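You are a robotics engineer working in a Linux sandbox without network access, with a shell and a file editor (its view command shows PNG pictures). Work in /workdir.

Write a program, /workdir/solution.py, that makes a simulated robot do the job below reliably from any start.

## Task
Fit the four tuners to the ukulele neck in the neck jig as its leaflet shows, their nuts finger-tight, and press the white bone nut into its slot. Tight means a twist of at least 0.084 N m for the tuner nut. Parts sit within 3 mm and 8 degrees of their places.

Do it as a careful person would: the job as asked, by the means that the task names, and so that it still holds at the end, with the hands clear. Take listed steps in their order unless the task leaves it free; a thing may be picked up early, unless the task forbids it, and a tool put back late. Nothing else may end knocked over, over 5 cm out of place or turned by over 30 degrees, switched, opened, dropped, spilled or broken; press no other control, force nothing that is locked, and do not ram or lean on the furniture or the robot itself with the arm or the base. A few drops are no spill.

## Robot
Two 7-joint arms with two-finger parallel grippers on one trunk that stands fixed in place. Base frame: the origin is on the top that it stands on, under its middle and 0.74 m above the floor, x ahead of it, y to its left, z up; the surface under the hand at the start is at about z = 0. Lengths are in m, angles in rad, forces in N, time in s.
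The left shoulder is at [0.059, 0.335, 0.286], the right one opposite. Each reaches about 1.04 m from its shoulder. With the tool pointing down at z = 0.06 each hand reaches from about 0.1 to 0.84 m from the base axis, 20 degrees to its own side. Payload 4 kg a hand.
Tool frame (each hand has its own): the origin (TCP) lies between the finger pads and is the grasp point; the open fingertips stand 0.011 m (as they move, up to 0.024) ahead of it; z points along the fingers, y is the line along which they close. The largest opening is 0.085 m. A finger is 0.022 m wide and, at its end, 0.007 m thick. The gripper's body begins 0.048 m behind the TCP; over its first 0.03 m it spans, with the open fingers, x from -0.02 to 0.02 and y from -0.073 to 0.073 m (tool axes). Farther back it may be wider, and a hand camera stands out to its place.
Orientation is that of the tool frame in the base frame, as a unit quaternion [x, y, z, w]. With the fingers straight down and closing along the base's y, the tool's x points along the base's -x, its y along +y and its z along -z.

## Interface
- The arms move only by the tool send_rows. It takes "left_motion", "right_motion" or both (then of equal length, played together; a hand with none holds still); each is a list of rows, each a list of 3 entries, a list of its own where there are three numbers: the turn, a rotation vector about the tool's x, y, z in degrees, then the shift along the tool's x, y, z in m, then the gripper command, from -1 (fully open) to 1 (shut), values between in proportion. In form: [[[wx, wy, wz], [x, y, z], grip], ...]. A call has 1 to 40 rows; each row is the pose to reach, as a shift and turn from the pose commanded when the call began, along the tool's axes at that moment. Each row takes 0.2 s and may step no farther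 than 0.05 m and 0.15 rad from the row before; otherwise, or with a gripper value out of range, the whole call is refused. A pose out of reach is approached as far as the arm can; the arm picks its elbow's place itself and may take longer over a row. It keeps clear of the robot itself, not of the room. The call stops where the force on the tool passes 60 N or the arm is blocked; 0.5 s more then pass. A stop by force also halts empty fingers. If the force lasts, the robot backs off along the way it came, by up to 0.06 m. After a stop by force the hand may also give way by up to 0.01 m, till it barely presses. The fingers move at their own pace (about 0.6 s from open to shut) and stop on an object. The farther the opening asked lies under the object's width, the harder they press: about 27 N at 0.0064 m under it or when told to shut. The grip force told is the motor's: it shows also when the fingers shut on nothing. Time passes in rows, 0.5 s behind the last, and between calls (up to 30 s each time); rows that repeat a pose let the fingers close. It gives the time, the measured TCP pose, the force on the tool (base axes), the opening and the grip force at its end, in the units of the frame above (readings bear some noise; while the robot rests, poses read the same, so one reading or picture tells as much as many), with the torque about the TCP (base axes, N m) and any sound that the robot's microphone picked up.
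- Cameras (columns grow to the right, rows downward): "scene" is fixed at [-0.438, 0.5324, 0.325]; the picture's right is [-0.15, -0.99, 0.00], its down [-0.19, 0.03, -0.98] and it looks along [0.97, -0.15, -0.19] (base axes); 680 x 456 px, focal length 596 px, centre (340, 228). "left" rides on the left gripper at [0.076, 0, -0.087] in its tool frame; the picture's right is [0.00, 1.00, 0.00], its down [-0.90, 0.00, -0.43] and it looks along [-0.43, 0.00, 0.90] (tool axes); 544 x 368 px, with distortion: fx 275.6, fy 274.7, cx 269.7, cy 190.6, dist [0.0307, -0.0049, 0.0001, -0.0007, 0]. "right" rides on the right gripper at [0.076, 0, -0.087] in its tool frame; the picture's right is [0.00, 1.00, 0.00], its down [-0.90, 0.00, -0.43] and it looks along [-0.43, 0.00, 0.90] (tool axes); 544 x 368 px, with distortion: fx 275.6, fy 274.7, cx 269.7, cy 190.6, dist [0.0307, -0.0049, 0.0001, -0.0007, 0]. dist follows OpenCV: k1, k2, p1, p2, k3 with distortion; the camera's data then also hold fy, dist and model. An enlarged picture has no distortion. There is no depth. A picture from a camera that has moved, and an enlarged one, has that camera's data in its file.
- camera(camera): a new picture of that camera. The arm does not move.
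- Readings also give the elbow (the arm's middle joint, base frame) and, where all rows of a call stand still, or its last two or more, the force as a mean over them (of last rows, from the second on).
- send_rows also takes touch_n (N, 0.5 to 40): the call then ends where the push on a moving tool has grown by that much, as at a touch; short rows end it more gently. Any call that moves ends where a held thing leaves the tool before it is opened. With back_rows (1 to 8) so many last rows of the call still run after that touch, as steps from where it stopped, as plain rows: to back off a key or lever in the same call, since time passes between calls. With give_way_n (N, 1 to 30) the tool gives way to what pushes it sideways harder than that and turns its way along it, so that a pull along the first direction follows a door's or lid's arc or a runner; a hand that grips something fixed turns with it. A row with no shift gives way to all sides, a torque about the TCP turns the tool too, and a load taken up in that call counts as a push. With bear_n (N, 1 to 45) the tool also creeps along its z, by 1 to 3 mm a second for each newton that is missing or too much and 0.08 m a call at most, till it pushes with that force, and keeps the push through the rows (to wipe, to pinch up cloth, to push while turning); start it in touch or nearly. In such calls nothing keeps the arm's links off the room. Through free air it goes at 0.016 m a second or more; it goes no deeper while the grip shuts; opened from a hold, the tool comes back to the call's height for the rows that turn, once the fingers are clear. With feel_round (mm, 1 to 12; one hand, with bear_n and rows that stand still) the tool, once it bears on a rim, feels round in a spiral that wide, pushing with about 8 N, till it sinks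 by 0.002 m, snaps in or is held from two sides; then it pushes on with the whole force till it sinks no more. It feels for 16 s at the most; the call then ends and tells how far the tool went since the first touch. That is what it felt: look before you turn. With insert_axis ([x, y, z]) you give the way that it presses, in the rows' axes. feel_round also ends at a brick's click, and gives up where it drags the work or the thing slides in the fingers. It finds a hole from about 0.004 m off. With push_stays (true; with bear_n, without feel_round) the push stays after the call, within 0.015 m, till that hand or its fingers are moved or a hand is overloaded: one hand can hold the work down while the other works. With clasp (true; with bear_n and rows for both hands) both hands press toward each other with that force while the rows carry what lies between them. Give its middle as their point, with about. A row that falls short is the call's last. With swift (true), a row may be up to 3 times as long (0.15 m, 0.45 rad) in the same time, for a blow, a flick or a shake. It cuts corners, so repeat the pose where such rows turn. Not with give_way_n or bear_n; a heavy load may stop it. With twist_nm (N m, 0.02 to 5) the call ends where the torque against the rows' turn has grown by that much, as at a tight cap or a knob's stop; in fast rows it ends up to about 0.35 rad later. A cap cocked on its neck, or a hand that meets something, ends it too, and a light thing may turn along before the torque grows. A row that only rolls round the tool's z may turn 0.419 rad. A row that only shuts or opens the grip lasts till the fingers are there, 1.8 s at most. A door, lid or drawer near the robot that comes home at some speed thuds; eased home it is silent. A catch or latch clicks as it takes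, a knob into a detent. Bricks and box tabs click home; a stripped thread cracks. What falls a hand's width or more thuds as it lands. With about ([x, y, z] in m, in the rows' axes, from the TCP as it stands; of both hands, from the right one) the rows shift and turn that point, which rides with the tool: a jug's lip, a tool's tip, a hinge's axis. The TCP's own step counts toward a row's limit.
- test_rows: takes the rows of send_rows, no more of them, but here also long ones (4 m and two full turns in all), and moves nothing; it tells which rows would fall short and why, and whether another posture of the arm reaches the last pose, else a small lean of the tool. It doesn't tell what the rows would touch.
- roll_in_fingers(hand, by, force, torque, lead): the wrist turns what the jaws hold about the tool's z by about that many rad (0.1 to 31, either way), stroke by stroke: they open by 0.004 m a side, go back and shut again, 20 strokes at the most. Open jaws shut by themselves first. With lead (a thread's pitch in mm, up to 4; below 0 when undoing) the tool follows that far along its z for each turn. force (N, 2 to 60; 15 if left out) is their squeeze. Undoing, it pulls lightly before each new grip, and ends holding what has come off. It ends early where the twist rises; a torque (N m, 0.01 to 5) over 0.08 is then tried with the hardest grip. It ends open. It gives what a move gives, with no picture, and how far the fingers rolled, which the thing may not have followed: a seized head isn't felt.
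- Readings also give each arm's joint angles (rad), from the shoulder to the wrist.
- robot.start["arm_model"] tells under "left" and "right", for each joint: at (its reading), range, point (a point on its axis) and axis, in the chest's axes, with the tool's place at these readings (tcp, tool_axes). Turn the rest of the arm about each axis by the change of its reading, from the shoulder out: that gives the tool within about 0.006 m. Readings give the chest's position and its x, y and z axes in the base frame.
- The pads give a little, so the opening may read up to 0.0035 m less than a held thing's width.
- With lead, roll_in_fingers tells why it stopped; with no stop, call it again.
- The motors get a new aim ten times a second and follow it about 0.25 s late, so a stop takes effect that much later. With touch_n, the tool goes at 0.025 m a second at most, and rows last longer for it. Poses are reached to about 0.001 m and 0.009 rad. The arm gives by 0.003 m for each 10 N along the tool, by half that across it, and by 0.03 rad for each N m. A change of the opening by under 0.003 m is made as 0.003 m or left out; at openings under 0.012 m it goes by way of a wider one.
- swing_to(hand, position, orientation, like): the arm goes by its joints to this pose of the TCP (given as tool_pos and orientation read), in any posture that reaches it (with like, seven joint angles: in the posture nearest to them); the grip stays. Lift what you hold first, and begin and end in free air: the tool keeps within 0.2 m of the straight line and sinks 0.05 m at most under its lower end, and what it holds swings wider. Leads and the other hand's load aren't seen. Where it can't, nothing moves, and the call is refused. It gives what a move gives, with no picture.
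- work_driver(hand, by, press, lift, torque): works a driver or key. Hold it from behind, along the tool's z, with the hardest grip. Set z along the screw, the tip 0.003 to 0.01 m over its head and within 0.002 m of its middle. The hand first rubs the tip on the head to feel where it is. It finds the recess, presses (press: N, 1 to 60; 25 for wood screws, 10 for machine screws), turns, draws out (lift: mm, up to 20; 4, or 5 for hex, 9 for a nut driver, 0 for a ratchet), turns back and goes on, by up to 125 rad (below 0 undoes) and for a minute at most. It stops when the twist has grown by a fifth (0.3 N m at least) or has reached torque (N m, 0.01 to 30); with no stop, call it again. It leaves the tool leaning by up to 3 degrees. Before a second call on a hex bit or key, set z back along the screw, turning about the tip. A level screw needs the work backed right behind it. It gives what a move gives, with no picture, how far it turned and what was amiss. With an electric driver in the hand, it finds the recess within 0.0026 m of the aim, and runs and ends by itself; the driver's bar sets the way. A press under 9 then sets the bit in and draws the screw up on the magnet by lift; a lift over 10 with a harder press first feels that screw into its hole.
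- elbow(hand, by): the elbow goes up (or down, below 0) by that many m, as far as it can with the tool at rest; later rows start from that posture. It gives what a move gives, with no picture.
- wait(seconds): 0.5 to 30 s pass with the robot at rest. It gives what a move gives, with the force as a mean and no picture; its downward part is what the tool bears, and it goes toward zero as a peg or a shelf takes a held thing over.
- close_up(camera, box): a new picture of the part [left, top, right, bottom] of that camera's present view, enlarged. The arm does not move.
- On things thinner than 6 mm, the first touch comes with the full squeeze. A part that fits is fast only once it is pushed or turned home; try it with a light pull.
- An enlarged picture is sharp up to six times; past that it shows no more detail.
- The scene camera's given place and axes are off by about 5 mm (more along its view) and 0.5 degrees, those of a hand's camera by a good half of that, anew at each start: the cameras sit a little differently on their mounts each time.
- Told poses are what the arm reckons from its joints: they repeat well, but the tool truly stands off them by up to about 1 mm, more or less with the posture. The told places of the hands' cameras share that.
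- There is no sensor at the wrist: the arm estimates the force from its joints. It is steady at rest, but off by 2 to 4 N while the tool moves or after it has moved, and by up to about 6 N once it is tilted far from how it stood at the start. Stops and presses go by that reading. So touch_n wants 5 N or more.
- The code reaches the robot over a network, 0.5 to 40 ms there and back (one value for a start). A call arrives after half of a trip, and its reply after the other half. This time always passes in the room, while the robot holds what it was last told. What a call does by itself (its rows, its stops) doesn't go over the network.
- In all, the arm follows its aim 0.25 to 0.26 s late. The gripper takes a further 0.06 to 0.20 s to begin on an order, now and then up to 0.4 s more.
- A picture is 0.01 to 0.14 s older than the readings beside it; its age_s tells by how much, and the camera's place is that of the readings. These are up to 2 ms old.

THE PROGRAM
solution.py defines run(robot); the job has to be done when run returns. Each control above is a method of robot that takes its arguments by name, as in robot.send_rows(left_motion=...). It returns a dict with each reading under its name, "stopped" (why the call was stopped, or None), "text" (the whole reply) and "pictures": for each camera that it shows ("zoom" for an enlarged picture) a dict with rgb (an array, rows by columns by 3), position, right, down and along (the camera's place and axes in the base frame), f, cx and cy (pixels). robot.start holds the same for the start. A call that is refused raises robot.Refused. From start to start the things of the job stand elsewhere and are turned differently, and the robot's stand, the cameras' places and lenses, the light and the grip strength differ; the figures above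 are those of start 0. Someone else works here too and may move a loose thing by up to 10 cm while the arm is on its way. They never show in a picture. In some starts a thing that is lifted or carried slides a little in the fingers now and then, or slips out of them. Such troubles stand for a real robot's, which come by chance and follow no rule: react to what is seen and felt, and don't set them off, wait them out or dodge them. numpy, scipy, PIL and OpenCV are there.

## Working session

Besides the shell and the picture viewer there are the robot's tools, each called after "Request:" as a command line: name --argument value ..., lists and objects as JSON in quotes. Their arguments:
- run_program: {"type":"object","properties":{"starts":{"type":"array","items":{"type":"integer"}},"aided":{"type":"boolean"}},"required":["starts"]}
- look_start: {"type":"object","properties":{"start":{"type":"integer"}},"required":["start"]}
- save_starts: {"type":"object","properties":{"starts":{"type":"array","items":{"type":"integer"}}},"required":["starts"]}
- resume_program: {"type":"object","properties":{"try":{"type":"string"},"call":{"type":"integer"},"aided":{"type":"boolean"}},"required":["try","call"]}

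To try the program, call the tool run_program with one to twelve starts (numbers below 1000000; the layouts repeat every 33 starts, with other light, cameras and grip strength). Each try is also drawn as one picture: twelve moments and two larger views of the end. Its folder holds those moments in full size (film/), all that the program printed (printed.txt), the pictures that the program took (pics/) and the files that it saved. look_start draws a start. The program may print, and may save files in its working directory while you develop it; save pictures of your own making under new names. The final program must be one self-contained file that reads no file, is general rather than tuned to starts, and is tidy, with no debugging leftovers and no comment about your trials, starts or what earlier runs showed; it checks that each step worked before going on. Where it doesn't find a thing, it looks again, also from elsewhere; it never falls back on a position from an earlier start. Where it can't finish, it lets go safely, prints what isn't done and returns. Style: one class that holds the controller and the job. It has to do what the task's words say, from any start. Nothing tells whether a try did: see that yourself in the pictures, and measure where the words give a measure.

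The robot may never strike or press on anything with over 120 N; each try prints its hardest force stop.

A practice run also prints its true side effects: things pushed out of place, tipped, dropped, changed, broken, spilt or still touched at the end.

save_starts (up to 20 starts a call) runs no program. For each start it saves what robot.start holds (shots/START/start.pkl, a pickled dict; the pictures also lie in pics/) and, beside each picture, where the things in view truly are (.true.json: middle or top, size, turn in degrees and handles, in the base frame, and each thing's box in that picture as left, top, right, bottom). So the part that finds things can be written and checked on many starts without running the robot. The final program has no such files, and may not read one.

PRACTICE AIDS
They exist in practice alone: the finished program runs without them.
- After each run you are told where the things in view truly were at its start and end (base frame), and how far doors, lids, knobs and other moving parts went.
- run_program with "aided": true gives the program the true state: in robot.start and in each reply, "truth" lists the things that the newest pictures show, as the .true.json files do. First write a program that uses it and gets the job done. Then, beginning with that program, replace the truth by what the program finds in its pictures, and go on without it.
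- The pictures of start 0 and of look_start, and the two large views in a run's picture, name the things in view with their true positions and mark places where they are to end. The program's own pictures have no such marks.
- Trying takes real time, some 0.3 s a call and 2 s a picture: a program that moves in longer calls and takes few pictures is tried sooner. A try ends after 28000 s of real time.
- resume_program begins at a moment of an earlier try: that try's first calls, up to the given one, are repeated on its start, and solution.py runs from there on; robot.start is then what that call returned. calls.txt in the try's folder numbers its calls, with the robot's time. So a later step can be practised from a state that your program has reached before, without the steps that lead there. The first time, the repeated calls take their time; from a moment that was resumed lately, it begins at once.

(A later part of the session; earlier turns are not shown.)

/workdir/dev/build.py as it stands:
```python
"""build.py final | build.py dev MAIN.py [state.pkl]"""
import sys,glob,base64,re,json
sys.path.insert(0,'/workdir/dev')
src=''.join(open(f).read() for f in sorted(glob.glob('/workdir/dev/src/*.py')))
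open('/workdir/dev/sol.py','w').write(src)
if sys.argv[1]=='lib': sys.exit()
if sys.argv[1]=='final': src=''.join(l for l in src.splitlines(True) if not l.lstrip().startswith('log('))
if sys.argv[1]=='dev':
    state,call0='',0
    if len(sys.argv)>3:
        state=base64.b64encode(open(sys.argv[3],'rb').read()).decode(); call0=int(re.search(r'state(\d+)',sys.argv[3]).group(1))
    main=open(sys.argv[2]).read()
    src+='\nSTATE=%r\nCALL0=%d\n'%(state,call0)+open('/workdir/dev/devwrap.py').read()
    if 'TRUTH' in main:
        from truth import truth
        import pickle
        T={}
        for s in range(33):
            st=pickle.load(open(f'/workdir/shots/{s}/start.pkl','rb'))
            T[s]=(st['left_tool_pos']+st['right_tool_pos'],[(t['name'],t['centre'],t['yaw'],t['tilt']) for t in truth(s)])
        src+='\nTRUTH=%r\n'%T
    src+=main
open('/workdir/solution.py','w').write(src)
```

```bash
cd /workdir; cat dev/src/b_control.py
```

```text
# ---------------------------------------------------------------- the robot

CARRY = 0.092           # height of the TCP between places
CLEAR = 0.3             # height of the TCP when the job is over
PARKED = 0.47           # height of the TCP of the idle hand
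WRIST = 0.31            # from the TCP back to the middle of the wrist
TOUCH = 7.0             # N
# Where the table is looked over: x and y in the jig's frame (mm), and the camera's turn.
LOOKOUTS = [(50, 0, 0), (-140, 0, 0), (-330, 0, 0), (240, 0, 0), (120, -110, 1), (-70, -110, 1),
            (-260, -110, 1), (-330, 110, 0), (-140, 110, 1), (50, 110, 1)]
# Balls round the camera, the knuckles and the wrist: x, y, z in the tool's frame, and radius.
HAND_SHAPE = np.array([[0.08, 0, -0.1, 0.035], [0, 0.04, -0.06, 0.025], [0, -0.04, -0.06, 0.025],
                       [0, 0, -0.16, 0.045], [0, 0, -0.24, 0.045], [0, 0, -0.31, 0.045]])
# How the hand may lean to reach a part: about its closing line, and across it.
LEANS = [(lean, cant) for cant in (0, 0.09, -0.09) for lean in (0, 0.06, -0.06, 0.12, -0.12, 0.18, -0.18, 0.25, -0.25)]
LEANING = 0.22          # a washer that seems tilted by less than this lies flat
ON_EDGE = 1.3           # and one that is tilted by more stands on its edge
PAD = 0.011             # half the width of a finger
WIGGLE = 0.35           # how far the pads are turned to and fro to make them catch a flat washer
BLOCKED = 30            # the crowding at which the fingers can't get by
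STEEP = 0.6             # a greater lean is made only above the place that needs it
RIGHTING = 1.25         # how far the hand leans to stand a fallen part up


def above(position):
    return np.array([*position[:2], CARRY])


def lowest(tips, axes):
    """The height of the fingers' lower corners."""
    return tips[2] - PAD * abs(axes[2, 0])


def along(postures):
    """The postures that swings by the joints go through between these."""
    return [a + t * (b - a) for a, b in zip(postures, postures[1:]) for t in np.linspace(0, 1, 12)]


def crowding(points, tips, axes, width):
    """A cost for these points, and all under them, being in the way of a hand whose fingers end at tips."""
    foot = lowest(tips, axes)
    points = points[points[:, 2] > foot + 0.0005]
    balls = tips + (HAND_SHAPE[:, :3] - fingertip(width) * UP) @ axes.T
    apart = np.linalg.norm(points[:, None] - balls, axis=2) - HAND_SHAPE[:, 3]
    near = points[gap(points.T, tips) < 0.06]
    x, y, z = ((np.vstack([near - np.outer(near[:, 2] - foot, t * UP) for t in (0, 0.3, 0.6)]) - tips) @ axes).T
    outside = width / 2 + 0.012 + np.clip(-z - 0.003, 0, 0.012)
    room = np.max([np.abs(x) - PAD, np.abs(y) - outside, width / 2 - np.abs(y), z], 0)
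    least = min(room.min(initial=1), apart.min(initial=1))
    return 2000 * max(0, 0.003 - least) + 6000 * max(0, -least)


def missed(thing, axes):
    """A cost for the failed tries on a thing, most for those with the hand turned like this."""
    likeness = np.array([np.sum(axes * miss) for miss in thing.misses])
    return np.sum(1 + 2 * (likeness > 2.99) + np.maximum(likeness, 0))


class UkuleleFitter:
    """Drives the two arms and does the job, step by step."""

    def __init__(self, robot):
        self.robot, self.now = robot, robot.start
        self.arms = robot.start["arm_model"]
        self.chest = np.array(robot.start["chest position"])
        self.shoulder, self.aim, self.grip, self.told_mount = {}, {}, {}, {}
        for hand in HANDS:
            arm, picture = self.arms[hand], robot.start["pictures"][hand]
            tcp, tool = self.forward(hand, arm["at"])[:2]
            self.shoulder[hand] = self.chest + [*arm["point"][0][:2], 0]
            self.aim[hand], self.grip[hand] = (tcp, tool), -1.0
            self.told_mount[hand] = (tool.T @ (picture["position"] - tcp), tool.T @ camera_axes(picture))
        self.mount = dict(self.told_mount)
        self.active = None      # the hand that is down at work
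        self.jig = None         # its pose as first seen
        self.jig_for = {}       # its pose as each calibrated hand reckons it
        self.known = []         # things seen lying about
        self.lookouts = 0       # how many strips of the table were looked over
        self.rack = None        # the pose of the washers' rack
        self.dismissed = []     # things that a close look did not find
        self.dropped = set()    # the kinds of part that may lie anywhere and anyhow
        self.vacated = []       # places on the table that parts were taken from
        self.fitted = []        # the parts that are in place
        self.shaken = False     # whether something has fallen near the tuners in the jig
        self.held = None        # the part that was last picked up
        self.snapped = False    # whether a push fit was heard to go home

    # ------------------------------------------------------------ arms

    def pose(self, hand):
        return (np.array(self.now[hand + "_tool_pos"]),
                Rotation.from_quat(self.now[hand + "_orientation"]).as_matrix())

    def width(self, hand):
        return self.now[hand + "_width"]

    def forward(self, hand, joints):
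        """The TCP, the tool's axes, and each joint's place and axis."""
        arm = self.arms[hand]
        axes, origin, points, hinges = np.eye(3), self.chest, [], []
        turns = turn(np.array(arm["axis"]) * (np.array(joints) - arm["at"])[:, None])
        for point, hinge, bend in zip(np.array(arm["point"]), arm["axis"], turns):
            points.append(origin + axes @ point)
            hinges.append(axes @ hinge)
            origin, axes = origin + axes @ (point - bend @ point), axes @ bend
        return (origin + axes @ arm["tcp"], axes @ np.array(arm["tool_axes"]).T,
                np.array(points), np.array(hinges))

    def joints_for(self, hand, position, axes):
        """The joint angles that give this pose with the elbow straight up."""
        out = bearing(position - WRIST * axes[:, 2] - self.shoulder[hand])
        joints = np.array([out * self.arms[hand]["axis"][0][2], 0.6, 0, 1.6, 0, 0.9, 0])
        _, tool, _, hinges = self.forward(hand, joints)
        joints[6] = np.arctan2(np.cross(tool[:, 0], axes[:, 0]) @ hinges[6], tool[:, 0] @ axes[:, 0])
        free = [0, 1, 3, 4, 5, 6]
        for _ in range(30):
            tcp, tool, points, hinges = self.forward(hand, joints)
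            miss = np.r_[position - tcp, 0.3 * turn_of(axes @ tool.T)]
            if np.abs(miss).max() < 5e-4:
                break
            jacobian = np.vstack([np.cross(hinges, tcp - points).T, 0.3 * hinges.T])[:, free]
            step = np.linalg.solve(jacobian.T @ jacobian + 1e-4 * np.eye(6), jacobian.T @ miss)
            joints[free] += np.clip(step, -0.4, 0.4)
        joints[6] = wrap(joints[6])
        return joints

    def order(self, hand, control, goal, arguments):
        """Give one order and keep track of the pose that the arm is then told to hold."""
        self.now = getattr(self.robot, control)(**arguments)
        position, axes = self.pose(hand)
        self.snapped |= "snap" in self.now["text"]
        off, twist = position - goal[0], turn_of(axes @ goal[1].T)
        if self.now["stopped"] or np.linalg.norm(off) > 0.002 or np.linalg.norm(twist) > 0.02:
            self.aim[hand] = (position, axes)
        else:
            self.aim[hand] = (goal[0] + 0.2 * off, turn(0.2 * twist) @ goal[1])
        return not self.now["stopped"]

    def play(self, hand, poses, **options):
        """Go through these poses, one to a row; false if the arm was stopped."""
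        start, tool = self.aim[hand]
        rows = [[np.degrees(turn_of(tool.T @ axes)).round(6).tolist(),
                 (tool.T @ (position - start)).round(7).tolist(), self.grip[hand]] for position, axes in poses]
        return self.order(hand, "send_rows", poses[-1], {hand + "_motion": rows, **options})

    def move(self, hand, position, axes=None, step=0.035, **options):
        start, tool = self.aim[hand]
        twist = np.zeros(3) if axes is None else turn_of(axes @ tool.T)
        count = min(40, int(max(np.linalg.norm(position - start) / step, np.linalg.norm(twist) / 0.12)) + 1)
        return self.play(hand, [(start + t * (position - start), turn(t * twist) @ tool)
                                for t in np.arange(1, count + 1) / count], **options)

    def rise(self, hand, height=CARRY, **options):
        position = self.aim[hand][0]
        if position[2] < height - 0.003:
            self.move(hand, np.array([*position[:2], height]), **options)

    def spread(self, hand, width):
        """Set the opening for the rows to come."""
        self.grip[hand] = float(np.clip(1 - width / 0.0425, -1, 1))

    def fingers(self, hand, width):
        self.spread(hand, width)
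        self.play(hand, [self.aim[hand]])

    def joints(self, hand):
        return np.array(self.now[hand + "_joint angles"])

    def swing(self, hand, position, axes):
        """Go by the joints to a pose, with the elbow up; false if the arm didn't get there."""
        try:
            self.order(hand, "swing_to", (position, axes), {
                "hand": hand, "position": position.tolist(),
                "orientation": Rotation.from_matrix(axes).as_quat().tolist(),
                "like": self.joints_for(hand, position, axes).tolist()})
        except self.robot.Refused:
            return False
        return self.is_at(hand, position, axes)

    def side_steps(self, hand, joints):
        """No step, and for a posture that is close to the robot's stand also a step away from that."""
        position, axes = self.forward(hand, joints)[:2]
        if self.clearance(position, axes)[0] > 0.04:
            return [[]]
        places = [position + 0.06 * heading(a) for a in np.radians(np.arange(0, 360, 30))]
        place = max(places, key=lambda p: 300 * self.clearance(p, axes)[0] - self.strain(hand, p, axes))
        return [[], [self.joints_for(hand, place, axes)]]

    def routes(self, hand, goal):
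        """Lists of postures to pass on the way to goal, the clearest and shortest first."""
        now, shoulder, routes = self.joints(hand), self.shoulder[hand], []
        drawn_in = [self.joints_for(hand, np.array([shoulder[0] + reach, shoulder[1], height]), tool_down(1))
                    for reach, height in ((0.34, CARRY + 0.01), (0.22, 0.15), (0.32, 0.36))]
        for first, last in itertools.product(self.side_steps(hand, now), self.side_steps(hand, goal)):
            routes.append(first + last)
            ends = (first + [now])[0], (last + [goal])[0]
            for posture, rolls in itertools.product(drawn_in, ([now[6]] * 2, [goal[6]] * 2, [now[6], goal[6]])):
                routes.append(first + [np.r_[end[0] + end[2] * self.arms[hand]["axis"][0][2], posture[1:6], roll]
                                       for end, roll in zip(ends, np.clip(rolls, -2.95, 2.95))] + last)

        def room(postures):
            return np.min([self.clearance(*self.forward(hand, q)[:2]) for q in postures], 0)

        def cost(route):
            postures = [now, *route, goal]
            lack = enough - room(along(postures))
            return 1000 * max(0, *lack) + np.sum(np.abs(np.diff(postures, axis=0)).max(1) + 0.3)

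        enough = np.minimum(0.025, room([now, goal]) - 0.003)
        return sorted(routes, key=cost)

    def before_leaflets(self, position, axes):
        """A place among the leaflets is reached and left only straight across their row, by way of this one."""
        room = self.clearance(position, axes)[1]
        return position + (room < 0) * (0.025 - room) * attitude(self.jig)[:, 1]

    def sweep(self, hand, position, axes):
        """Swing to a pose by the first route that the arm takes; true if it got there."""
        loaded, end = self.holds(self.held), self.before_leaflets(position, axes)
        goal = self.joints_for(hand, end, axes)
        self.rise(hand)
        start = self.before_leaflets(*self.aim[hand])
        if gap(start, self.aim[hand][0]):
            self.move(hand, start, step=0.02)
        for attempt in range(8):
            if loaded and not self.holds(self.held):
                break
            route = self.routes(hand, goal)[attempt]
            # A swing may sag in the middle, and is then made that much higher.
            heights = [self.forward(hand, q)[0][2] for q in along([self.joints(hand), *route, goal])]
            sag = min(heights[0], CARRY) - min(heights)
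            height = CARRY + sag * (sag > 0.004)
            self.rise(hand, height)
            poses = [self.forward(hand, q)[:2] for q in route] + [(end, axes)]
            if all(self.swing(hand, np.r_[p[:2], max(p[2], height)], a) for p, a in poses):
                return position[2] >= height and not gap(end, position) or self.move(hand, position, step=0.02)
        return False

    def travel(self, hand, position, axes):
        """Go to a pose in free air, with the other hand out of the way; true if it got there."""
        if self.active != hand:
            self.park(HANDS[hand == "left"])
            self.active = hand
        return self.sweep(hand, position, axes)

    def is_at(self, hand, position, axes):
        tcp, tool = self.pose(hand)
        return np.linalg.norm(tcp - position) < 0.003 and np.linalg.norm(turn_of(tool @ axes.T)) < 0.03

    def park(self, hand):
        """Put a hand high up and to its own side, but short of the walls."""
        shoulder = self.shoulder[hand]
        spots = [np.array([*(shoulder + 0.38 * heading(a))[:2], PARKED])
                 for a in np.radians(np.arange(-45, 61, 15))]
        limit = max(0.3, self.on_jig(shoulder)[0]) + 0.01
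        position = max(spots, key=lambda p: gap(p, spot(self.jig, -100, 0, 0))
                       - 10 * max(0, -0.24 - self.on_jig(p)[1], self.on_jig(p)[0] - limit))
        outward = bearing(position - shoulder)
        axes = min((tool_down(outward + side) for side in (-0.8, 0.8)),
                   key=lambda a: abs(self.joints_for(hand, position, a)[6] - self.joints(hand)[6]))
        if not self.is_at(hand, position, axes):
            self.sweep(hand, position, axes)

    # ------------------------------------------------------------ choice of a posture

    def on_jig(self, point):
        """A point in the jig's frame."""
        return (point - self.jig[:3]) @ attitude(self.jig)

    def is_on_jig(self, pose):
        x, y = self.on_jig(pose[:3])[:2]
        return -0.069 < x < 0.32 and abs(y) < (0.063 if x < 0.069 else 0.039)

    def clearance(self, position, axes):
        """How far the hand keeps from the table and its own stand, from the row of leaflets, and from each of them."""
        points = position + HAND_SHAPE[:, :3] @ axes.T
        x, y, z = points.T
        pedestal = np.hypot(np.hypot(x, y), np.maximum(z - 0.04, 0)) - 0.057
        mast = np.hypot(x + 0.255 * z - 0.0155, y) - 0.017
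        feet = [np.hypot(gap(points.T, foot), np.maximum(z - 0.2, 0)) - 0.07 for foot in self.shoulder.values()]
        lengthwise, across = self.on_jig(points).T[:2]
        row = across + 0.185 + np.where(z < 0.3, 0.35 * z, 0.18)
        leaflets = np.maximum(row, 0.06 - np.abs(lengthwise + 0.315))
        return [np.min(room - HAND_SHAPE[:, 3]) for room in ([pedestal, mast, *feet, z + 0.02], row, leaflets)]

    def strain(self, hand, position, axes):
        """How awkward a pose is for this arm; over 100 if it is out of reach."""
        stretch = np.linalg.norm(position - WRIST * axes[:, 2] - self.shoulder[hand])
        if not 0.252 < stretch < 0.726:
            return 200.0
        bend, roll = np.abs(self.joints_for(hand, position, axes)[5:])
        stand, _, leaflets = self.clearance(position, axes)
        return (150 * max(0, 0.28 - stretch, stretch - 0.68) + 100 * max(0, 0.03 - min(stand, leaflets))
                + 1000 * max(0, 0.006 - stand) + 20 * max(0, bend - 1.65)
                + (200 if roll > 3.0 or bend > 1.95 else 10 * max(0, roll - 2.8)))

    def easiest(self, ways):
        """The way with the least cost; each has a hand, its poses and a cost of its own."""
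        best, least = None, 100.0
        for way in sorted(ways, key=lambda w: w.cost):
            cost = way.cost + 3.0 * (way.hand != self.active)
            if cost < least and way.hand == self.active:
                cost += 0.3 * np.abs(self.joints_for(way.hand, *way.poses[0]) - self.joints(way.hand)).max()
            for position, axes in way.poses:
                cost += self.strain(way.hand, position, axes) if cost < least else 0
            if cost < least:
                best, least = way, cost
        return best

    # ------------------------------------------------------------ cameras

    def snap(self, hand, left, top, right, bottom):
        """An enlarged part of the hand's view, given in shares of the whole."""
        box_px = [float(v) for v in np.array([left, top, right, bottom]) * np.tile(FRAME, 2)]
        picture = self.robot.close_up(camera=hand, box=box_px)["pictures"]["zoom"]
        tcp, tool = self.pose(hand)
        view = SimpleNamespace(rgb=picture["rgb"].astype(np.float32), size=picture["rgb"].shape[1::-1],
                               f=picture["f"], centre=np.array([picture["cx"], picture["cy"]]),
                               tcp=tcp, tool=tool, width=self.width(hand))
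        return mounted(view, self.mount[hand])

    def look(self, hand, point, radius):
        """A picture that just takes in this much round a point."""
        tcp, tool = self.pose(hand)
        offset, axes = self.mount[hand]
        ray = ((point - tcp) @ tool - offset) @ axes
        half = np.clip(FOCUS * radius * np.linalg.norm(ray) / ray[2] ** 2 / FRAME[1], 0.5 / 6, 0.5)
        middle = np.clip(0.5 + FOCUS * ray[:2] / ray[2] / FRAME, half, 1 - half)
        return self.snap(hand, *(middle - half), *(middle + half))

    # ------------------------------------------------------------ finding things

    def find_jig(self):
        """Raise the hands and look about till the jig is seen."""
        for hand in HANDS:
            position, axes = self.aim[hand]
            self.rise(hand, 0.38)
            yaw = bearing(position - self.shoulder[hand])
            yaw += np.copysign(max(0.3, abs(wrap(-yaw))), wrap(-yaw))
            self.swing(hand, self.aim[hand][0], tool_down(yaw))
        best = (0.0, None)
        for lean, side in ((-0.4, 0), (0, 0), (-0.2, 1.2), (-0.2, -1.2)):
            for hand in HANDS:
                position, axes = self.aim[hand]
                leaning = tool_down(bearing(-axes[:, 0]) + side, lean)
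                self.swing(hand, position + WRIST * (leaning[:, 2] - axes[:, 2]), leaning)
                view = self.snap(hand, 0, 0, 1, 1)
                self.swing(hand, position, axes)
                found = search(view, JIG, PINE, np.array([0.45, 0.15, 0]), 0.5,
                               np.radians(np.arange(0, 360, 3)), 0.004)
                best = max([best] + found, key=lambda f: f[0])
                if best[0] > 0.58:
                    self.jig = best[1]
                    return
        if best[0] < 0.4:
            raise RuntimeError("the jig was not found")
        self.jig = best[1]

    def calibrate(self, hand):
        """Turn the hand above the jig's pockets to learn how its camera really sits."""
        middle = above(self.jig)
        outward = bearing(middle - self.shoulder[hand])
        yaws = sorted(outward + np.radians([55, 180, 305]), key=lambda a: abs(
            self.joints_for(hand, middle, tool_down(a))[6] - self.joints(hand)[6]))
        views, seen = [], []
        self.fingers(hand, 0.03)
        for yaw in yaws:
            self.travel(hand, middle, tool_down(yaw))
            views.append(self.look(hand, spot(self.jig, 0, 0, 15), 0.075))
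            rough = search(views[-1], JIG, PINE, self.jig, 0.04,
                           self.jig[3] + np.radians(np.arange(-6, 7, 1.5)), 0.001)[0][1]
            seen.append(fit_pose(views[-1:], PLATE, rough, [0.003, 0.003, 0.008, 0.03], PLY, (12, 6, 3, 2))[0])
        self.mount[hand], self.jig_for[hand], share = fit_mount(views, seen, self.told_mount[hand])
        if share < 0.5:
            raise RuntimeError(f"the {hand} camera could not be set on the jig")
        self.jig = self.jig_for[hand]
```

```bash
cd /workdir; python3 dev/build.py final; python3 -m py_compile solution.py; md5sum solution.py; wc -l solution.py; grep -n "log(\|print(\|open(" solution.py; python3 -m pyflakes solution.py 2>/dev/null; awk 'length>120' solution.py | wc -l; cp solution.py /tmp/final_039.py; rm -rf /tmp/src_039; cp -r dev/src /tmp/src_039
```

```text
686deb4934e7655b58920bec690c4d1d  solution.py
1629 solution.py
309:    return np.log(colours + 10), points, visible(view, points)
359:    return np.median(np.log(rgb + 10) @ material)
1623:                print(f"Stopped: {trouble}.")
1625:        print("Not done: " + ", ".join(left) + "." if left else "The tuners and the bone nut are fitted.")
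0
```

Request:
run_program --starts '[84,85,86,87,88,89,90,91,92,93,94,95]'

```text
start 84: the program ran to its end; ended at 1384 s after 372 calls; force stops 0; side effects: none; picture: runs/039_start84/film.png
truly, at the start (base frame, m): ukulele neck middle [0.435, 0.196, 0.011], turned -89.0 degrees; ukulele tuner middle [0.286, -0.284, 0.021], turned -76.0 degrees; brass tuner washer middle [0.4, -0.04, 0.015], turned -90.0 degrees; ukulele tuner middle [0.576, -0.191, 0.021], turned 130.0 degrees; brass tuner washer middle [0.4, -0.08, 0.015], turned -90.0 degrees; ukulele tuner middle [0.053, -0.13, 0.021], turned 13.0 degrees; brass tuner washer middle [0.394, -0.119, 0.015], turned -96.0 degrees; ukulele tuner middle [0.433, -0.218, 0.021], turned -133.0 degrees; brass tuner washer middle [0.4, -0.16, 0.015], turned -90.0 degrees; tuner nut middle [0.341, -0.117, 0.003], turned -123.0 degrees; tuner nut middle [0.291, -0.18, 0.003], turned 96.0 degrees; tuner nut middle [0.477, -0.057, 0.003], turned 96.0 degrees; white bone nut middle [0.258, -0.028, 0.005], turned -154.0 degrees; tuner leaflet middle [0.609, 0.192, 0.133], turned -88.0 degrees; maple spacer middle [0.362, -0.35, 0.016], turned -90.0 degrees; bar magnet middle [0.32, -0.35, 0.016], turned -90.0 degrees
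truly, at the end (base frame, m): ukulele neck middle [0.318, 0.212, 0.034], turned -90.0 degrees; ukulele tuner middle [0.352, 0.114, 0.033], turned -92.0 degrees; brass tuner washer middle [0.339, 0.066, 0.037], turned -90.0 degrees; ukulele tuner middle [0.288, 0.115, 0.033], turned 88.0 degrees; brass tuner washer middle [0.3, 0.066, 0.037], turned -45.0 degrees; ukulele tuner middle [0.288, 0.067, 0.033], turned 88.0 degrees; brass tuner washer middle [0.34, 0.114, 0.037], turned -84.0 degrees; ukulele tuner middle [0.352, 0.066, 0.033], turned -92.0 degrees; brass tuner washer middle [0.3, 0.114, 0.037], turned -42.0 degrees; tuner nut middle [0.3, 0.066, 0.041], turned 9.0 degrees; tuner nut middle [0.34, 0.114, 0.041], turned -113.0 degrees; tuner nut middle [0.3, 0.114, 0.041], turned -52.0 degrees; tuner nut middle [0.34, 0.066, 0.041], turned 58.0 degrees; white bone nut middle [0.319, 0.163, 0.045], turned -90.0 degrees; tuner leaflet middle [0.609, 0.192, 0.133], turned -88.0 degrees
The tuners and the bone nut are fitted.

start 85: the program ran to its end; ended at 1436 s after 374 calls; force stops 0; side effects: none; picture: runs/039_start85/film.png
truly, at the start (base frame, m): ukulele neck middle [0.413, 0.244, 0.011], turned -90.0 degrees; ukulele tuner middle [0.018, -0.256, 0.021], turned 108.0 degrees; brass tuner washer middle [0.35, -0.09, 0.015], turned -90.0 degrees; ukulele tuner middle [0.095, -0.169, 0.021], turned 26.0 degrees; brass tuner washer middle [0.362, -0.133, 0.012], turned -103.0 degrees; ukulele tuner middle [0.129, -0.021, 0.021], turned 155.0 degrees; brass tuner washer middle [0.35, -0.17, 0.015], turned -90.0 degrees; ukulele tuner middle [0.356, -0.291, 0.021], turned 61.0 degrees; brass tuner washer middle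 [0.35, -0.21, 0.015], turned -90.0 degrees; tuner nut middle [0.147, 0.037, 0.003], turned 176.0 degrees; tuner nut middle [0.364, -0.041, 0.003], turned 135.0 degrees; tuner nut middle [0.41, -0.223, 0.003], turned -67.0 degrees; tuner nut middle [0.16, -0.123, 0.003], turned 34.0 degrees; white bone nut middle [0.174, -0.231, 0.005], turned 89.0 degrees; tuner leaflet middle [0.571, 0.032, 0.133], turned -89.0 degrees; maple spacer middle [0.312, -0.4, 0.016], turned -90.0 degrees
truly, at the end (base frame, m): ukulele neck middle [0.268, 0.162, 0.034], turned -89.0 degrees; ukulele tuner middle [0.238, 0.065, 0.033], turned 87.0 degrees; ukulele tuner middle [0.238, 0.017, 0.033], turned 88.0 degrees; brass tuner washer middle [0.25, 0.064, 0.037], turned -20.0 degrees; ukulele tuner middle [0.302, 0.016, 0.033], turned -92.0 degrees; ukulele tuner middle [0.302, 0.064, 0.033], turned -92.0 degrees; brass tuner washer middle [0.29, 0.064, 0.037], turned -53.0 degrees; tuner nut middle [0.29, 0.016, 0.041], turned 121.0 degrees; tuner nut middle [0.25, 0.016, 0.041], turned -110.0 degrees; tuner nut middle [0.29, 0.064, 0.041], turned -171.0 degrees; tuner nut middle [0.25, 0.064, 0.041], turned 133.0 degrees; white bone nut middle [0.269, 0.113, 0.045], turned 90.0 degrees; tuner leaflet middle [0.571, 0.032, 0.133], turned -89.0 degrees
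The tuners and the bone nut are fitted.

start 86: the program ran to its end; ended at 1288 s after 353 calls; force stops 0; side effects: none; picture: runs/039_start86/film.png
truly, at the start (base frame, m): ukulele neck middle [0.774, 0.43, 0.011], turned -135.0 degrees; ukulele tuner middle [0.302, 0.454, 0.021], turned 169.0 degrees; brass tuner washer middle [0.573, 0.29, 0.015], turned -135.0 degrees; ukulele tuner middle [0.409, 0.554, 0.021], turned 169.0 degrees; brass tuner washer middle [0.545, 0.262, 0.015], turned -135.0 degrees; ukulele tuner middle [0.613, 0.243, 0.021], turned 83.0 degrees; brass tuner washer middle [0.516, 0.233, 0.015], turned -135.0 degrees; ukulele tuner middle [0.427, 0.3, 0.021], turned -179.0 degrees; brass tuner washer middle [0.475, 0.199, 0.007], turned -131.0 degrees; tuner nut middle [0.462, 0.342, 0.003], turned 3.0 degrees; tuner nut middle [0.543, 0.191, 0.003], turned -79.0 degrees; tuner nut middle [0.487, 0.608, 0.003], turned -78.0 degrees; tuner nut middle [0.346, 0.288, 0.003], turned -37.0 degrees; white bone nut middle [0.554, 0.362, 0.005], turned -131.0 degrees; maple spacer middle [0.327, 0.098, 0.016], turned -135.0 degrees; cream slug coil middle [0.343, 0.025, 0.006], turned -135.0 degrees
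truly, at the end (base frame, m): ukulele neck middle [0.694, 0.526, 0.034], turned -134.0 degrees; ukulele tuner middle [0.569, 0.444, 0.033], turned 43.0 degrees; brass tuner washer middle [0.605, 0.407, 0.037], turned -121.0 degrees; ukulele tuner middle [0.648, 0.432, 0.033], turned -137.0 degrees; brass tuner washer middle [0.578, 0.435, 0.037], turned -126.0 degrees; ukulele tuner middle [0.603, 0.478, 0.033], turned 42.0 degrees; brass tuner washer middle [0.639, 0.441, 0.037], turned -97.0 degrees; ukulele tuner middle [0.614, 0.398, 0.033], turned -137.0 degrees; brass tuner washer middle [0.611, 0.47, 0.037], turned -54.0 degrees; tuner nut middle [0.606, 0.407, 0.041], turned 75.0 degrees; tuner nut middle [0.639, 0.441, 0.041], turned 81.0 degrees; tuner nut middle [0.611, 0.469, 0.041], turned -98.0 degrees; tuner nut middle [0.577, 0.435, 0.041], turned 81.0 degrees; white bone nut middle [0.659, 0.49, 0.045], turned -134.0 degrees; tuner leaflet middle [0.847, 0.254, 0.133], turned -137.0 degrees; pickup leaflet middle [0.409, -0.197, 0.133], turned -135.0 degrees
The tuners and the bone nut are fitted.

start 87: the program ran to its end; ended at 1462 s after 389 calls; force stops 0; side effects: none; picture: runs/039_start87/film.png
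truly, at the start (base frame, m): ukulele neck middle [0.441, 0.121, 0.011], turned -89.0 degrees; ukulele tuner middle [0.285, -0.329, 0.021], turned -172.0 degrees; brass tuner washer middle [0.399, -0.128, 0.007], turned -85.0 degrees; ukulele tuner middle [0.258, -0.159, 0.021], turned 135.0 degrees; brass tuner washer middle [0.394, -0.181, 0.015], turned -92.0 degrees; ukulele tuner middle [0.328, -0.241, 0.021], turned -145.0 degrees; brass tuner washer middle [0.4, -0.22, 0.015], turned -90.0 degrees; ukulele tuner middle [0.127, -0.191, 0.021], turned -161.0 degrees; brass tuner washer middle [0.396, -0.259, 0.015], turned -76.0 degrees; tuner nut middle [0.509, 0.028, 0.003], turned -118.0 degrees; tuner nut middle [0.341, -0.296, 0.003], turned -48.0 degrees; tuner nut middle [0.58, -0.245, 0.003], turned -78.0 degrees; tuner nut middle [0.175, -0.186, 0.003], turned 11.0 degrees; white bone nut middle [0.481, -0.294, 0.005], turned -66.0 degrees; tuner leaflet middle [0.629, 0.01, 0.133], turned -90.0 degrees; maple spacer middle [0.362, -0.45, 0.016], turned -90.0 degrees
truly, at the end (base frame, m): ukulele neck middle [0.319, 0.111, 0.034], turned -89.0 degrees; ukulele tuner middle [0.352, 0.014, 0.033], turned -91.0 degrees; brass tuner washer middle [0.3, 0.014, 0.037], turned -73.0 degrees; ukulele tuner middle [0.352, -0.034, 0.033], turned -91.0 degrees; brass tuner washer middle [0.341, -0.034, 0.037], turned -120.0 degrees; ukulele tuner middle [0.288, -0.033, 0.033], turned 88.0 degrees; brass tuner washer middle [0.34, 0.014, 0.037], turned -34.0 degrees; ukulele tuner middle [0.288, 0.015, 0.033], turned 88.0 degrees; brass tuner washer middle [0.3, -0.034, 0.037], turned -32.0 degrees; tuner nut middle [0.34, 0.014, 0.041], turned -42.0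 degrees; tuner nut middle [0.3, -0.034, 0.041], turned 72.0 degrees; tuner nut middle [0.3, 0.014, 0.041], turned 65.0 degrees; tuner nut middle [0.34, -0.034, 0.041], turned -109.0 degrees; white bone nut middle [0.32, 0.062, 0.045], turned -89.0 degrees; tuner leaflet middle [0.638, 0.01, 0.133], turned -88.0 degrees
The tuners and the bone nut are fitted.

start 88: the program ran to its end; ended at 1501 s after 405 calls; force stops 0; side effects: none; picture: runs/039_start88/film.png
truly, at the start (base frame, m): ukulele neck middle [0.461, 0.309, 0.011], turned -92.0 degrees; ukulele tuner middle [0.282, -0.023, 0.021], turned 75.0 degrees; brass tuner washer middle [0.4, 0.06, 0.015], turned -90.0 degrees; ukulele tuner middle [0.474, 0.034, 0.021], turned -123.0 degrees; brass tuner washer middle [0.4, 0.02, 0.015], turned -90.0 degrees; ukulele tuner middle [0.285, -0.113, 0.021], turned 136.0 degrees; brass tuner washer middle [0.4, -0.02, 0.015], turned -90.0 degrees; ukulele tuner middle [0.573, -0.07, 0.021], turned 82.0 degrees; brass tuner washer middle [0.409, -0.072, 0.007], turned -93.0 degrees; tuner nut middle [0.378, 0.109, 0.003], turned 179.0 degrees; white bone nut middle [0.228, 0.1, 0.005], turned -87.0 degrees; tuner leaflet middle [0.631, 0.234, 0.133], turned -90.0 degrees; maple spacer middle [0.362, -0.25, 0.016], turned -90.0 degrees; bar magnet middle [0.32, -0.25, 0.016], turned -90.0 degrees; maple spacer middle [0.278, -0.25, 0.016], turned -90.0 degrees
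truly, at the end (base frame, m): ukulele neck middle [0.319, 0.312, 0.034], turned -89.0 degrees; ukulele tuner middle [0.288, 0.166, 0.033], turned 88.0 degrees; brass tuner washer middle [0.301, 0.166, 0.037], turned -78.0 degrees; ukulele tuner middle [0.352, 0.214, 0.033], turned -92.0 degrees; brass tuner washer middle [0.34, 0.214, 0.037], turned -53.0 degrees; ukulele tuner middle [0.352, 0.166, 0.033], turned -91.0 degrees; brass tuner washer middle [0.34, 0.166, 0.037], turned -74.0 degrees; ukulele tuner middle [0.288, 0.214, 0.033], turned 89.0 degrees; brass tuner washer middle [0.3, 0.214, 0.037], turned -20.0 degrees; tuner nut middle [0.34, 0.166, 0.041], turned 7.0 degrees; tuner nut middle [0.3, 0.214, 0.041], turned -46.0 degrees; tuner nut middle [0.3, 0.166, 0.041], turned 127.0 degrees; tuner nut middle [0.34, 0.214, 0.041], turned 130.0 degrees; white bone nut middle [0.319, 0.263, 0.045], turned -89.0 degrees; tuner leaflet middle [0.631, 0.234, 0.133], turned -90.0 degrees
The tuners and the bone nut are fitted.

start 89: the program ran to its end; ended at 1585 s after 481 calls; force stops 0; side effects: none; picture: runs/039_start89/film.png
truly, at the start (base frame, m): ukulele neck middle [0.431, 0.314, 0.011], turned -87.0 degrees; ukulele tuner middle [0.178, 0.089, 0.021], turned -25.0 degrees; brass tuner washer middle [0.39, -0.037, 0.012], turned -100.0 degrees; ukulele tuner middle [0.199, -0.208, 0.021], turned 86.0 degrees; brass tuner washer middle [0.397, -0.07, 0.011], turned -89.0 degrees; ukulele tuner middle [0.474, -0.082, 0.021], turned 115.0 degrees; brass tuner washer middle [0.401, -0.108, 0.007], turned -89.0 degrees; ukulele tuner middle [0.27, -0.04, 0.021], turned 68.0 degrees; brass tuner washer middle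 [0.397, -0.173, 0.007], turned -92.0 degrees; tuner nut middle [0.328, -0.105, 0.003], turned -125.0 degrees; tuner nut middle [0.279, -0.148, 0.003], turned -175.0 degrees; tuner nut middle [0.348, -0.203, 0.003], turned -178.0 degrees; tuner nut middle [0.121, -0.266, 0.003], turned 177.0 degrees; white bone nut middle [0.487, -0.216, 0.005], turned 32.0 degrees; tuner leaflet middle [0.622, 0.063, 0.133], turned -91.0 degrees; maple spacer middle [0.362, -0.35, 0.016], turned -90.0 degrees
truly, at the end (base frame, m): ukulele neck middle [0.319, 0.212, 0.034], turned -89.0 degrees; ukulele tuner middle [0.352, 0.066, 0.033], turned -92.0 degrees; brass tuner washer middle [0.341, 0.067, 0.037], turned -139.0 degrees; ukulele tuner middle [0.352, 0.114, 0.033], turned -92.0 degrees; brass tuner washer middle [0.301, 0.066, 0.037], turned -123.0 degrees; ukulele tuner middle [0.288, 0.115, 0.033], turned 87.0 degrees; brass tuner washer middle [0.3, 0.114, 0.037], turned -48.0 degrees; ukulele tuner middle [0.288, 0.067, 0.033], turned 88.0 degrees; brass tuner washer middle [0.34, 0.114, 0.037], turned -25.0 degrees; tuner nut middle [0.34, 0.066, 0.041], turned -119.0 degrees; tuner nut middle [0.3, 0.066, 0.041], turned -54.0 degrees; tuner nut middle [0.34, 0.114, 0.041], turned -58.0 degrees; tuner nut middle [0.3, 0.114, 0.041], turned 87.0 degrees; white bone nut middle [0.319, 0.163, 0.045], turned 90.0 degrees; tuner leaflet middle [0.622, 0.063, 0.133], turned -91.0 degrees
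The tuners and the bone nut are fitted.

start 90: the program ran to its end; ended at 1372 s after 351 calls; force stops 0; side effects: none; picture: runs/039_start90/film.png
truly, at the start (base frame, m): ukulele neck middle [0.468, 0.328, 0.011], turned -93.0 degrees; ukulele tuner middle [0.269, -0.039, 0.021], turned -65.0 degrees; brass tuner washer middle [0.395, 0.058, 0.015], turned -94.0 degrees; ukulele tuner middle [0.486, -0.046, 0.021], turned -144.0 degrees; brass tuner washer middle [0.4, 0.02, 0.015], turned -90.0 degrees; ukulele tuner middle [0.276, -0.124, 0.021], turned 155.0 degrees; brass tuner washer middle [0.4, -0.02, 0.015], turned -90.0 degrees; ukulele tuner middle [0.163, 0.156, 0.021], turned -108.0 degrees; brass tuner washer middle [0.4, -0.06, 0.015], turned -90.0 degrees; tuner nut middle [0.328, -0.044, 0.003], turned 58.0 degrees; tuner nut middle [0.148, 0.222, 0.003], turned 54.0 degrees; tuner nut middle [0.314, 0.021, 0.003], turned 134.0 degrees; tuner nut middle [0.038, 0.174, 0.003], turned -70.0 degrees; white bone nut middle [0.461, 0.046, 0.005], turned -149.0 degrees; tuner leaflet middle [0.629, 0.21, 0.133], turned -90.0 degrees; maple spacer middle [0.362, -0.25, 0.016], turned -90.0 degrees
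truly, at the end (base frame, m): ukulele neck middle [0.321, 0.312, 0.034], turned -90.0 degrees; ukulele tuner middle [0.288, 0.167, 0.033], turned 88.0 degrees; brass tuner washer middle [0.34, 0.166, 0.037], turned -63.0 degrees; ukulele tuner middle [0.288, 0.215, 0.033], turned 88.0 degrees; brass tuner washer middle [0.3, 0.166, 0.037], turned -58.0 degrees; ukulele tuner middle [0.352, 0.166, 0.033], turned -92.0 degrees; brass tuner washer middle [0.34, 0.214, 0.037], turned -94.0 degrees; ukulele tuner middle [0.352, 0.214, 0.033], turned -92.0 degrees; brass tuner washer middle [0.3, 0.214, 0.037], turned -111.0 degrees; tuner nut middle [0.3, 0.166, 0.041], turned 151.0 degrees; tuner nut middle [0.3, 0.214, 0.041], turned 132.0 degrees; tuner nut middle [0.34, 0.166, 0.041], turned 155.0 degrees; tuner nut middle [0.34, 0.214, 0.041], turned 129.0 degrees; white bone nut middle [0.321, 0.263, 0.045], turned -90.0 degrees; tuner leaflet middle [0.629, 0.21, 0.133], turned -90.0 degrees
The tuners and the bone nut are fitted.

start 91: the program ran to its end; ended at 1513 s after 426 calls; force stops 0; side effects: none; picture: runs/039_start91/film.png
truly, at the start (base frame, m): ukulele neck middle [0.383, 0.196, 0.011], turned -88.0 degrees; ukulele tuner middle [0.175, -0.226, 0.021], turned -53.0 degrees; brass tuner washer middle [0.361, -0.093, 0.012], turned -100.0 degrees; ukulele tuner middle [0.251, -0.119, 0.021], turned -1.0 degrees; brass tuner washer middle [0.35, -0.13, 0.015], turned -90.0 degrees; ukulele tuner middle [0.147, -0.04, 0.021], turned 79.0 degrees; brass tuner washer middle [0.35, -0.17, 0.015], turned -90.0 degrees; ukulele tuner middle [0.356, -0.336, 0.021], turned -47.0 degrees; brass tuner washer middle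 [0.355, -0.211, 0.015], turned -96.0 degrees; tuner nut middle [0.212, -0.145, 0.003], turned 101.0 degrees; tuner nut middle [0.404, -0.261, 0.003], turned 141.0 degrees; tuner nut middle [0.17, -0.111, 0.003], turned -131.0 degrees; tuner nut middle [0.139, 0.155, 0.003], turned 86.0 degrees; white bone nut middle [0.255, -0.215, 0.005], turned -89.0 degrees; tuner leaflet middle [0.564, 0.023, 0.133], turned -92.0 degrees; maple spacer middle [0.312, -0.4, 0.016], turned -90.0 degrees
truly, at the end (base frame, m): ukulele neck middle [0.269, 0.162, 0.034], turned -90.0 degrees; ukulele tuner middle [0.238, 0.065, 0.033], turned 87.0 degrees; brass tuner washer middle [0.25, 0.064, 0.037], turned -51.0 degrees; ukulele tuner middle [0.302, 0.016, 0.033], turned -91.0 degrees; brass tuner washer middle [0.29, 0.016, 0.037], turned -107.0 degrees; ukulele tuner middle [0.238, 0.016, 0.033], turned 89.0 degrees; brass tuner washer middle [0.25, 0.016, 0.037], turned -47.0 degrees; ukulele tuner middle [0.302, 0.064, 0.033], turned -92.0 degrees; brass tuner washer middle [0.29, 0.064, 0.037], turned -118.0 degrees; tuner nut middle [0.29, 0.064, 0.041], turned -165.0 degrees; tuner nut middle [0.25, 0.016, 0.041], turned -54.0 degrees; tuner nut middle [0.25, 0.064, 0.041], turned 11.0 degrees; tuner nut middle [0.29, 0.016, 0.041], turned -178.0 degrees; white bone nut middle [0.27, 0.113, 0.045], turned -90.0 degrees; tuner leaflet middle [0.564, 0.023, 0.133], turned -92.0 degrees
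The tuners and the bone nut are fitted.

start 92: the program ran to its end; ended at 1391 s after 380 calls; force stops 0; side effects: none; picture: runs/039_start92/film.png
truly, at the start (base frame, m): ukulele neck middle [0.444, 0.18, 0.011], turned -86.0 degrees; brass tuner washer middle [0.4, -0.14, 0.015], turned -90.0 degrees; ukulele tuner middle [0.199, -0.239, 0.021], turned -99.0 degrees; brass tuner washer middle [0.402, -0.18, 0.015], turned -85.0 degrees; ukulele tuner middle [0.233, -0.36, 0.021], turned -167.0 degrees; brass tuner washer middle [0.4, -0.22, 0.015], turned -90.0 degrees; ukulele tuner middle [0.276, -0.221, 0.021], turned 2.0 degrees; brass tuner washer middle [0.402, -0.259, 0.015], turned -79.0 degrees; tuner nut middle [0.494, -0.259, 0.003], turned 3.0 degrees; tuner nut middle [0.24, 0.048, 0.003], turned -10.0 degrees; tuner nut middle [0.312, -0.2, 0.003], turned -29.0 degrees; white bone nut middle [0.296, -0.129, 0.005], turned 178.0 degrees; tuner leaflet middle [0.622, 0.016, 0.133], turned -88.0 degrees; maple spacer middle [0.362, -0.45, 0.016], turned -90.0 degrees; cream slug coil middle [0.425, -0.49, 0.006], turned -90.0 degrees; pickup leaflet middle [0.629, -0.6, 0.133], turned -90.0 degrees
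truly, at the end (base frame, m): ukulele neck middle [0.319, 0.111, 0.034], turned -90.0 degrees; ukulele tuner middle [0.352, -0.034, 0.033], turned -92.0 degrees; brass tuner washer middle [0.34, -0.034, 0.037], turned -62.0 degrees; ukulele tuner middle [0.288, -0.033, 0.033], turned 87.0 degrees; brass tuner washer middle [0.3, -0.034, 0.037], turned -46.0 degrees; ukulele tuner middle [0.288, 0.015, 0.033], turned 88.0 degrees; brass tuner washer middle [0.34, 0.014, 0.037], turned -115.0 degrees; ukulele tuner middle [0.352, 0.014, 0.033], turned -92.0 degrees; brass tuner washer middle [0.3, 0.014, 0.037], turned -23.0 degrees; tuner nut middle [0.34, 0.014, 0.041], turned -124.0 degrees; tuner nut middle [0.3, 0.014, 0.041], turned 2.0 degrees; tuner nut middle [0.34, -0.034, 0.041], turned 11.0 degrees; tuner nut middle [0.3, -0.034, 0.041], turned 73.0 degrees; white bone nut middle [0.32, 0.062, 0.045], turned 90.0 degrees; tuner leaflet middle [0.622, 0.016, 0.133], turned -88.0 degrees
The tuners and the bone nut are fitted.

start 93: the program ran to its end; ended at 1454 s after 402 calls; force stops 0; side effects: none; picture: runs/039_start93/film.png
truly, at the start (base frame, m): ukulele neck middle [0.45, 0.197, 0.011], turned -90.0 degrees; ukulele tuner middle [0.477, -0.227, 0.021], turned 133.0 degrees; brass tuner washer middle [0.4, -0.04, 0.015], turned -90.0 degrees; ukulele tuner middle [0.269, -0.17, 0.021], turned -20.0 degrees; brass tuner washer middle [0.389, -0.077, 0.012], turned -100.0 degrees; ukulele tuner middle [0.537, -0.127, 0.021], turned 82.0 degrees; brass tuner washer middle [0.4, -0.12, 0.015], turned -90.0 degrees; ukulele tuner middle [0.189, -0.051, 0.021], turned -24.0 degrees; brass tuner washer middle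 [0.411, -0.169, 0.011], turned -90.0 degrees; tuner nut middle [0.199, 0.116, 0.003], turned -54.0 degrees; tuner nut middle [0.292, -0.1, 0.003], turned 39.0 degrees; tuner nut middle [0.515, -0.177, 0.003], turned 90.0 degrees; tuner nut middle [0.455, -0.139, 0.003], turned -9.0 degrees; white bone nut middle [0.482, -0.078, 0.005], turned 10.0 degrees; tuner leaflet middle [0.615, 0.128, 0.133], turned -86.0 degrees; maple spacer middle [0.362, -0.35, 0.016], turned -90.0 degrees
truly, at the end (base frame, m): ukulele neck middle [0.319, 0.212, 0.034], turned -89.0 degrees; ukulele tuner middle [0.352, 0.114, 0.033], turned -92.0 degrees; brass tuner washer middle [0.34, 0.066, 0.037], turned -71.0 degrees; ukulele tuner middle [0.352, 0.066, 0.033], turned -92.0 degrees; brass tuner washer middle [0.299, 0.114, 0.037], turned -137.0 degrees; ukulele tuner middle [0.288, 0.115, 0.033], turned 87.0 degrees; brass tuner washer middle [0.3, 0.066, 0.037], turned -45.0 degrees; ukulele tuner middle [0.288, 0.066, 0.033], turned 88.0 degrees; brass tuner washer middle [0.339, 0.114, 0.037], turned -54.0 degrees; tuner nut middle [0.34, 0.066, 0.041], turned 118.0 degrees; tuner nut middle [0.3, 0.066, 0.041], turned -175.0 degrees; tuner nut middle [0.3, 0.114, 0.041], turned -110.0 degrees; tuner nut middle [0.34, 0.114, 0.041], turned -113.0 degrees; white bone nut middle [0.32, 0.163, 0.045], turned 90.0 degrees; tuner leaflet middle [0.619, 0.13, 0.133], turned -85.0 degrees
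The tuners and the bone nut are fitted.

start 94: the program ran to its end; ended at 1428 s after 391 calls; force stops 0; side effects: none; picture: runs/039_start94/film.png
truly, at the start (base frame, m): ukulele neck middle [0.435, 0.234, 0.011], turned -88.0 degrees; ukulele tuner middle [0.1, -0.091, 0.021], turned -70.0 degrees; brass tuner washer middle [0.4, -0.042, 0.015], turned -93.0 degrees; ukulele tuner middle [0.118, -0.025, 0.021], turned -128.0 degrees; brass tuner washer middle [0.4, -0.08, 0.015], turned -90.0 degrees; ukulele tuner middle [0.267, -0.241, 0.021], turned 49.0 degrees; brass tuner washer middle [0.395, -0.118, 0.015], turned -94.0 degrees; ukulele tuner middle [0.342, -0.048, 0.021], turned -152.0 degrees; brass tuner washer middle [0.411, -0.158, 0.013], turned -74.0 degrees; tuner nut middle [0.446, -0.159, 0.003], turned -29.0 degrees; tuner nut middle [0.21, -0.258, 0.003], turned 41.0 degrees; tuner nut middle [0.222, 0.064, 0.003], turned 131.0 degrees; white bone nut middle [0.117, 0.053, 0.005], turned -49.0 degrees; tuner leaflet middle [0.609, 0.095, 0.133], turned -86.0 degrees; maple spacer middle [0.362, -0.35, 0.016], turned -90.0 degrees; bar magnet middle [0.32, -0.35, 0.016], turned -90.0 degrees
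truly, at the end (base frame, m): ukulele neck middle [0.319, 0.212, 0.034], turned -89.0 degrees; ukulele tuner middle [0.288, 0.115, 0.033], turned 88.0 degrees; brass tuner washer middle [0.34, 0.066, 0.037], turned -75.0 degrees; ukulele tuner middle [0.352, 0.114, 0.033], turned -92.0 degrees; ukulele tuner middle [0.352, 0.066, 0.033], turned -92.0 degrees; brass tuner washer middle [0.3, 0.114, 0.037], turned -128.0 degrees; ukulele tuner middle [0.288, 0.067, 0.033], turned 88.0 degrees; brass tuner washer middle [0.34, 0.114, 0.037], turned -7.0 degrees; tuner nut middle [0.34, 0.114, 0.041], turned 67.0 degrees; tuner nut middle [0.3, 0.114, 0.041], turned 25.0 degrees; white bone nut middle [0.319, 0.163, 0.045], turned -89.0 degrees; tuner leaflet middle [0.609, 0.095, 0.133], turned -86.0 degrees
The tuners and the bone nut are fitted.

start 95: the program ran to its end; ended at 1537 s after 428 calls; force stops 0; side effects: none; picture: runs/039_start95/film.png
truly, at the start (base frame, m): ukulele neck middle [0.396, 0.196, 0.011], turned -85.0 degrees; ukulele tuner middle [0.027, -0.235, 0.021], turned 78.0 degrees; brass tuner washer middle [0.35, -0.09, 0.015], turned -90.0 degrees; ukulele tuner middle [0.296, -0.252, 0.021], turned -171.0 degrees; brass tuner washer middle [0.34, -0.128, 0.013], turned -98.0 degrees; ukulele tuner middle [0.415, -0.067, 0.021], turned 18.0 degrees; brass tuner washer middle [0.35, -0.17, 0.015], turned -90.0 degrees; ukulele tuner middle [0.186, 0.156, 0.021], turned 7.0 degrees; brass tuner washer middle [0.345, -0.219, 0.011], turned -94.0 degrees; tuner nut middle [0.418, -0.148, 0.003], turned -73.0 degrees; tuner nut middle [0.25, -0.097, 0.003], turned 52.0 degrees; tuner nut middle [0.431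, -0.182, 0.003], turned -174.0 degrees; tuner nut middle [0.2, -0.241, 0.003], turned 22.0 degrees; white bone nut middle [0.091, -0.162, 0.005], turned -125.0 degrees; maple spacer middle [0.312, -0.4, 0.016], turned -90.0 degrees; cream slug coil middle [0.375, -0.44, 0.006], turned -90.0 degrees
truly, at the end (base frame, m): ukulele neck middle [0.27, 0.162, 0.034], turned -90.0 degrees; ukulele tuner middle [0.238, 0.065, 0.033], turned 87.0 degrees; brass tuner washer middle [0.25, 0.016, 0.037], turned -103.0 degrees; ukulele tuner middle [0.302, 0.016, 0.033], turned -92.0 degrees; brass tuner washer middle [0.25, 0.064, 0.037], turned -107.0 degrees; ukulele tuner middle [0.238, 0.017, 0.033], turned 88.0 degrees; brass tuner washer middle [0.29, 0.016, 0.037], turned -43.0 degrees; ukulele tuner middle [0.302, 0.064, 0.033], turned -92.0 degrees; brass tuner washer middle [0.29, 0.064, 0.037], turned -115.0 degrees; tuner nut middle [0.25, 0.064, 0.041], turned 9.0 degrees; tuner nut middle [0.29, 0.016, 0.041], turned 2.0 degrees; tuner nut middle [0.25, 0.016, 0.041], turned 67.0 degrees; tuner nut middle [0.29, 0.064, 0.041], turned 16.0 degrees; white bone nut middle [0.27, 0.113, 0.045], turned -90.0 degrees; tuner leaflet middle [0.579, 0.051, 0.133], turned -90.0 degrees
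The tuners and the bone nut are fitted.
```

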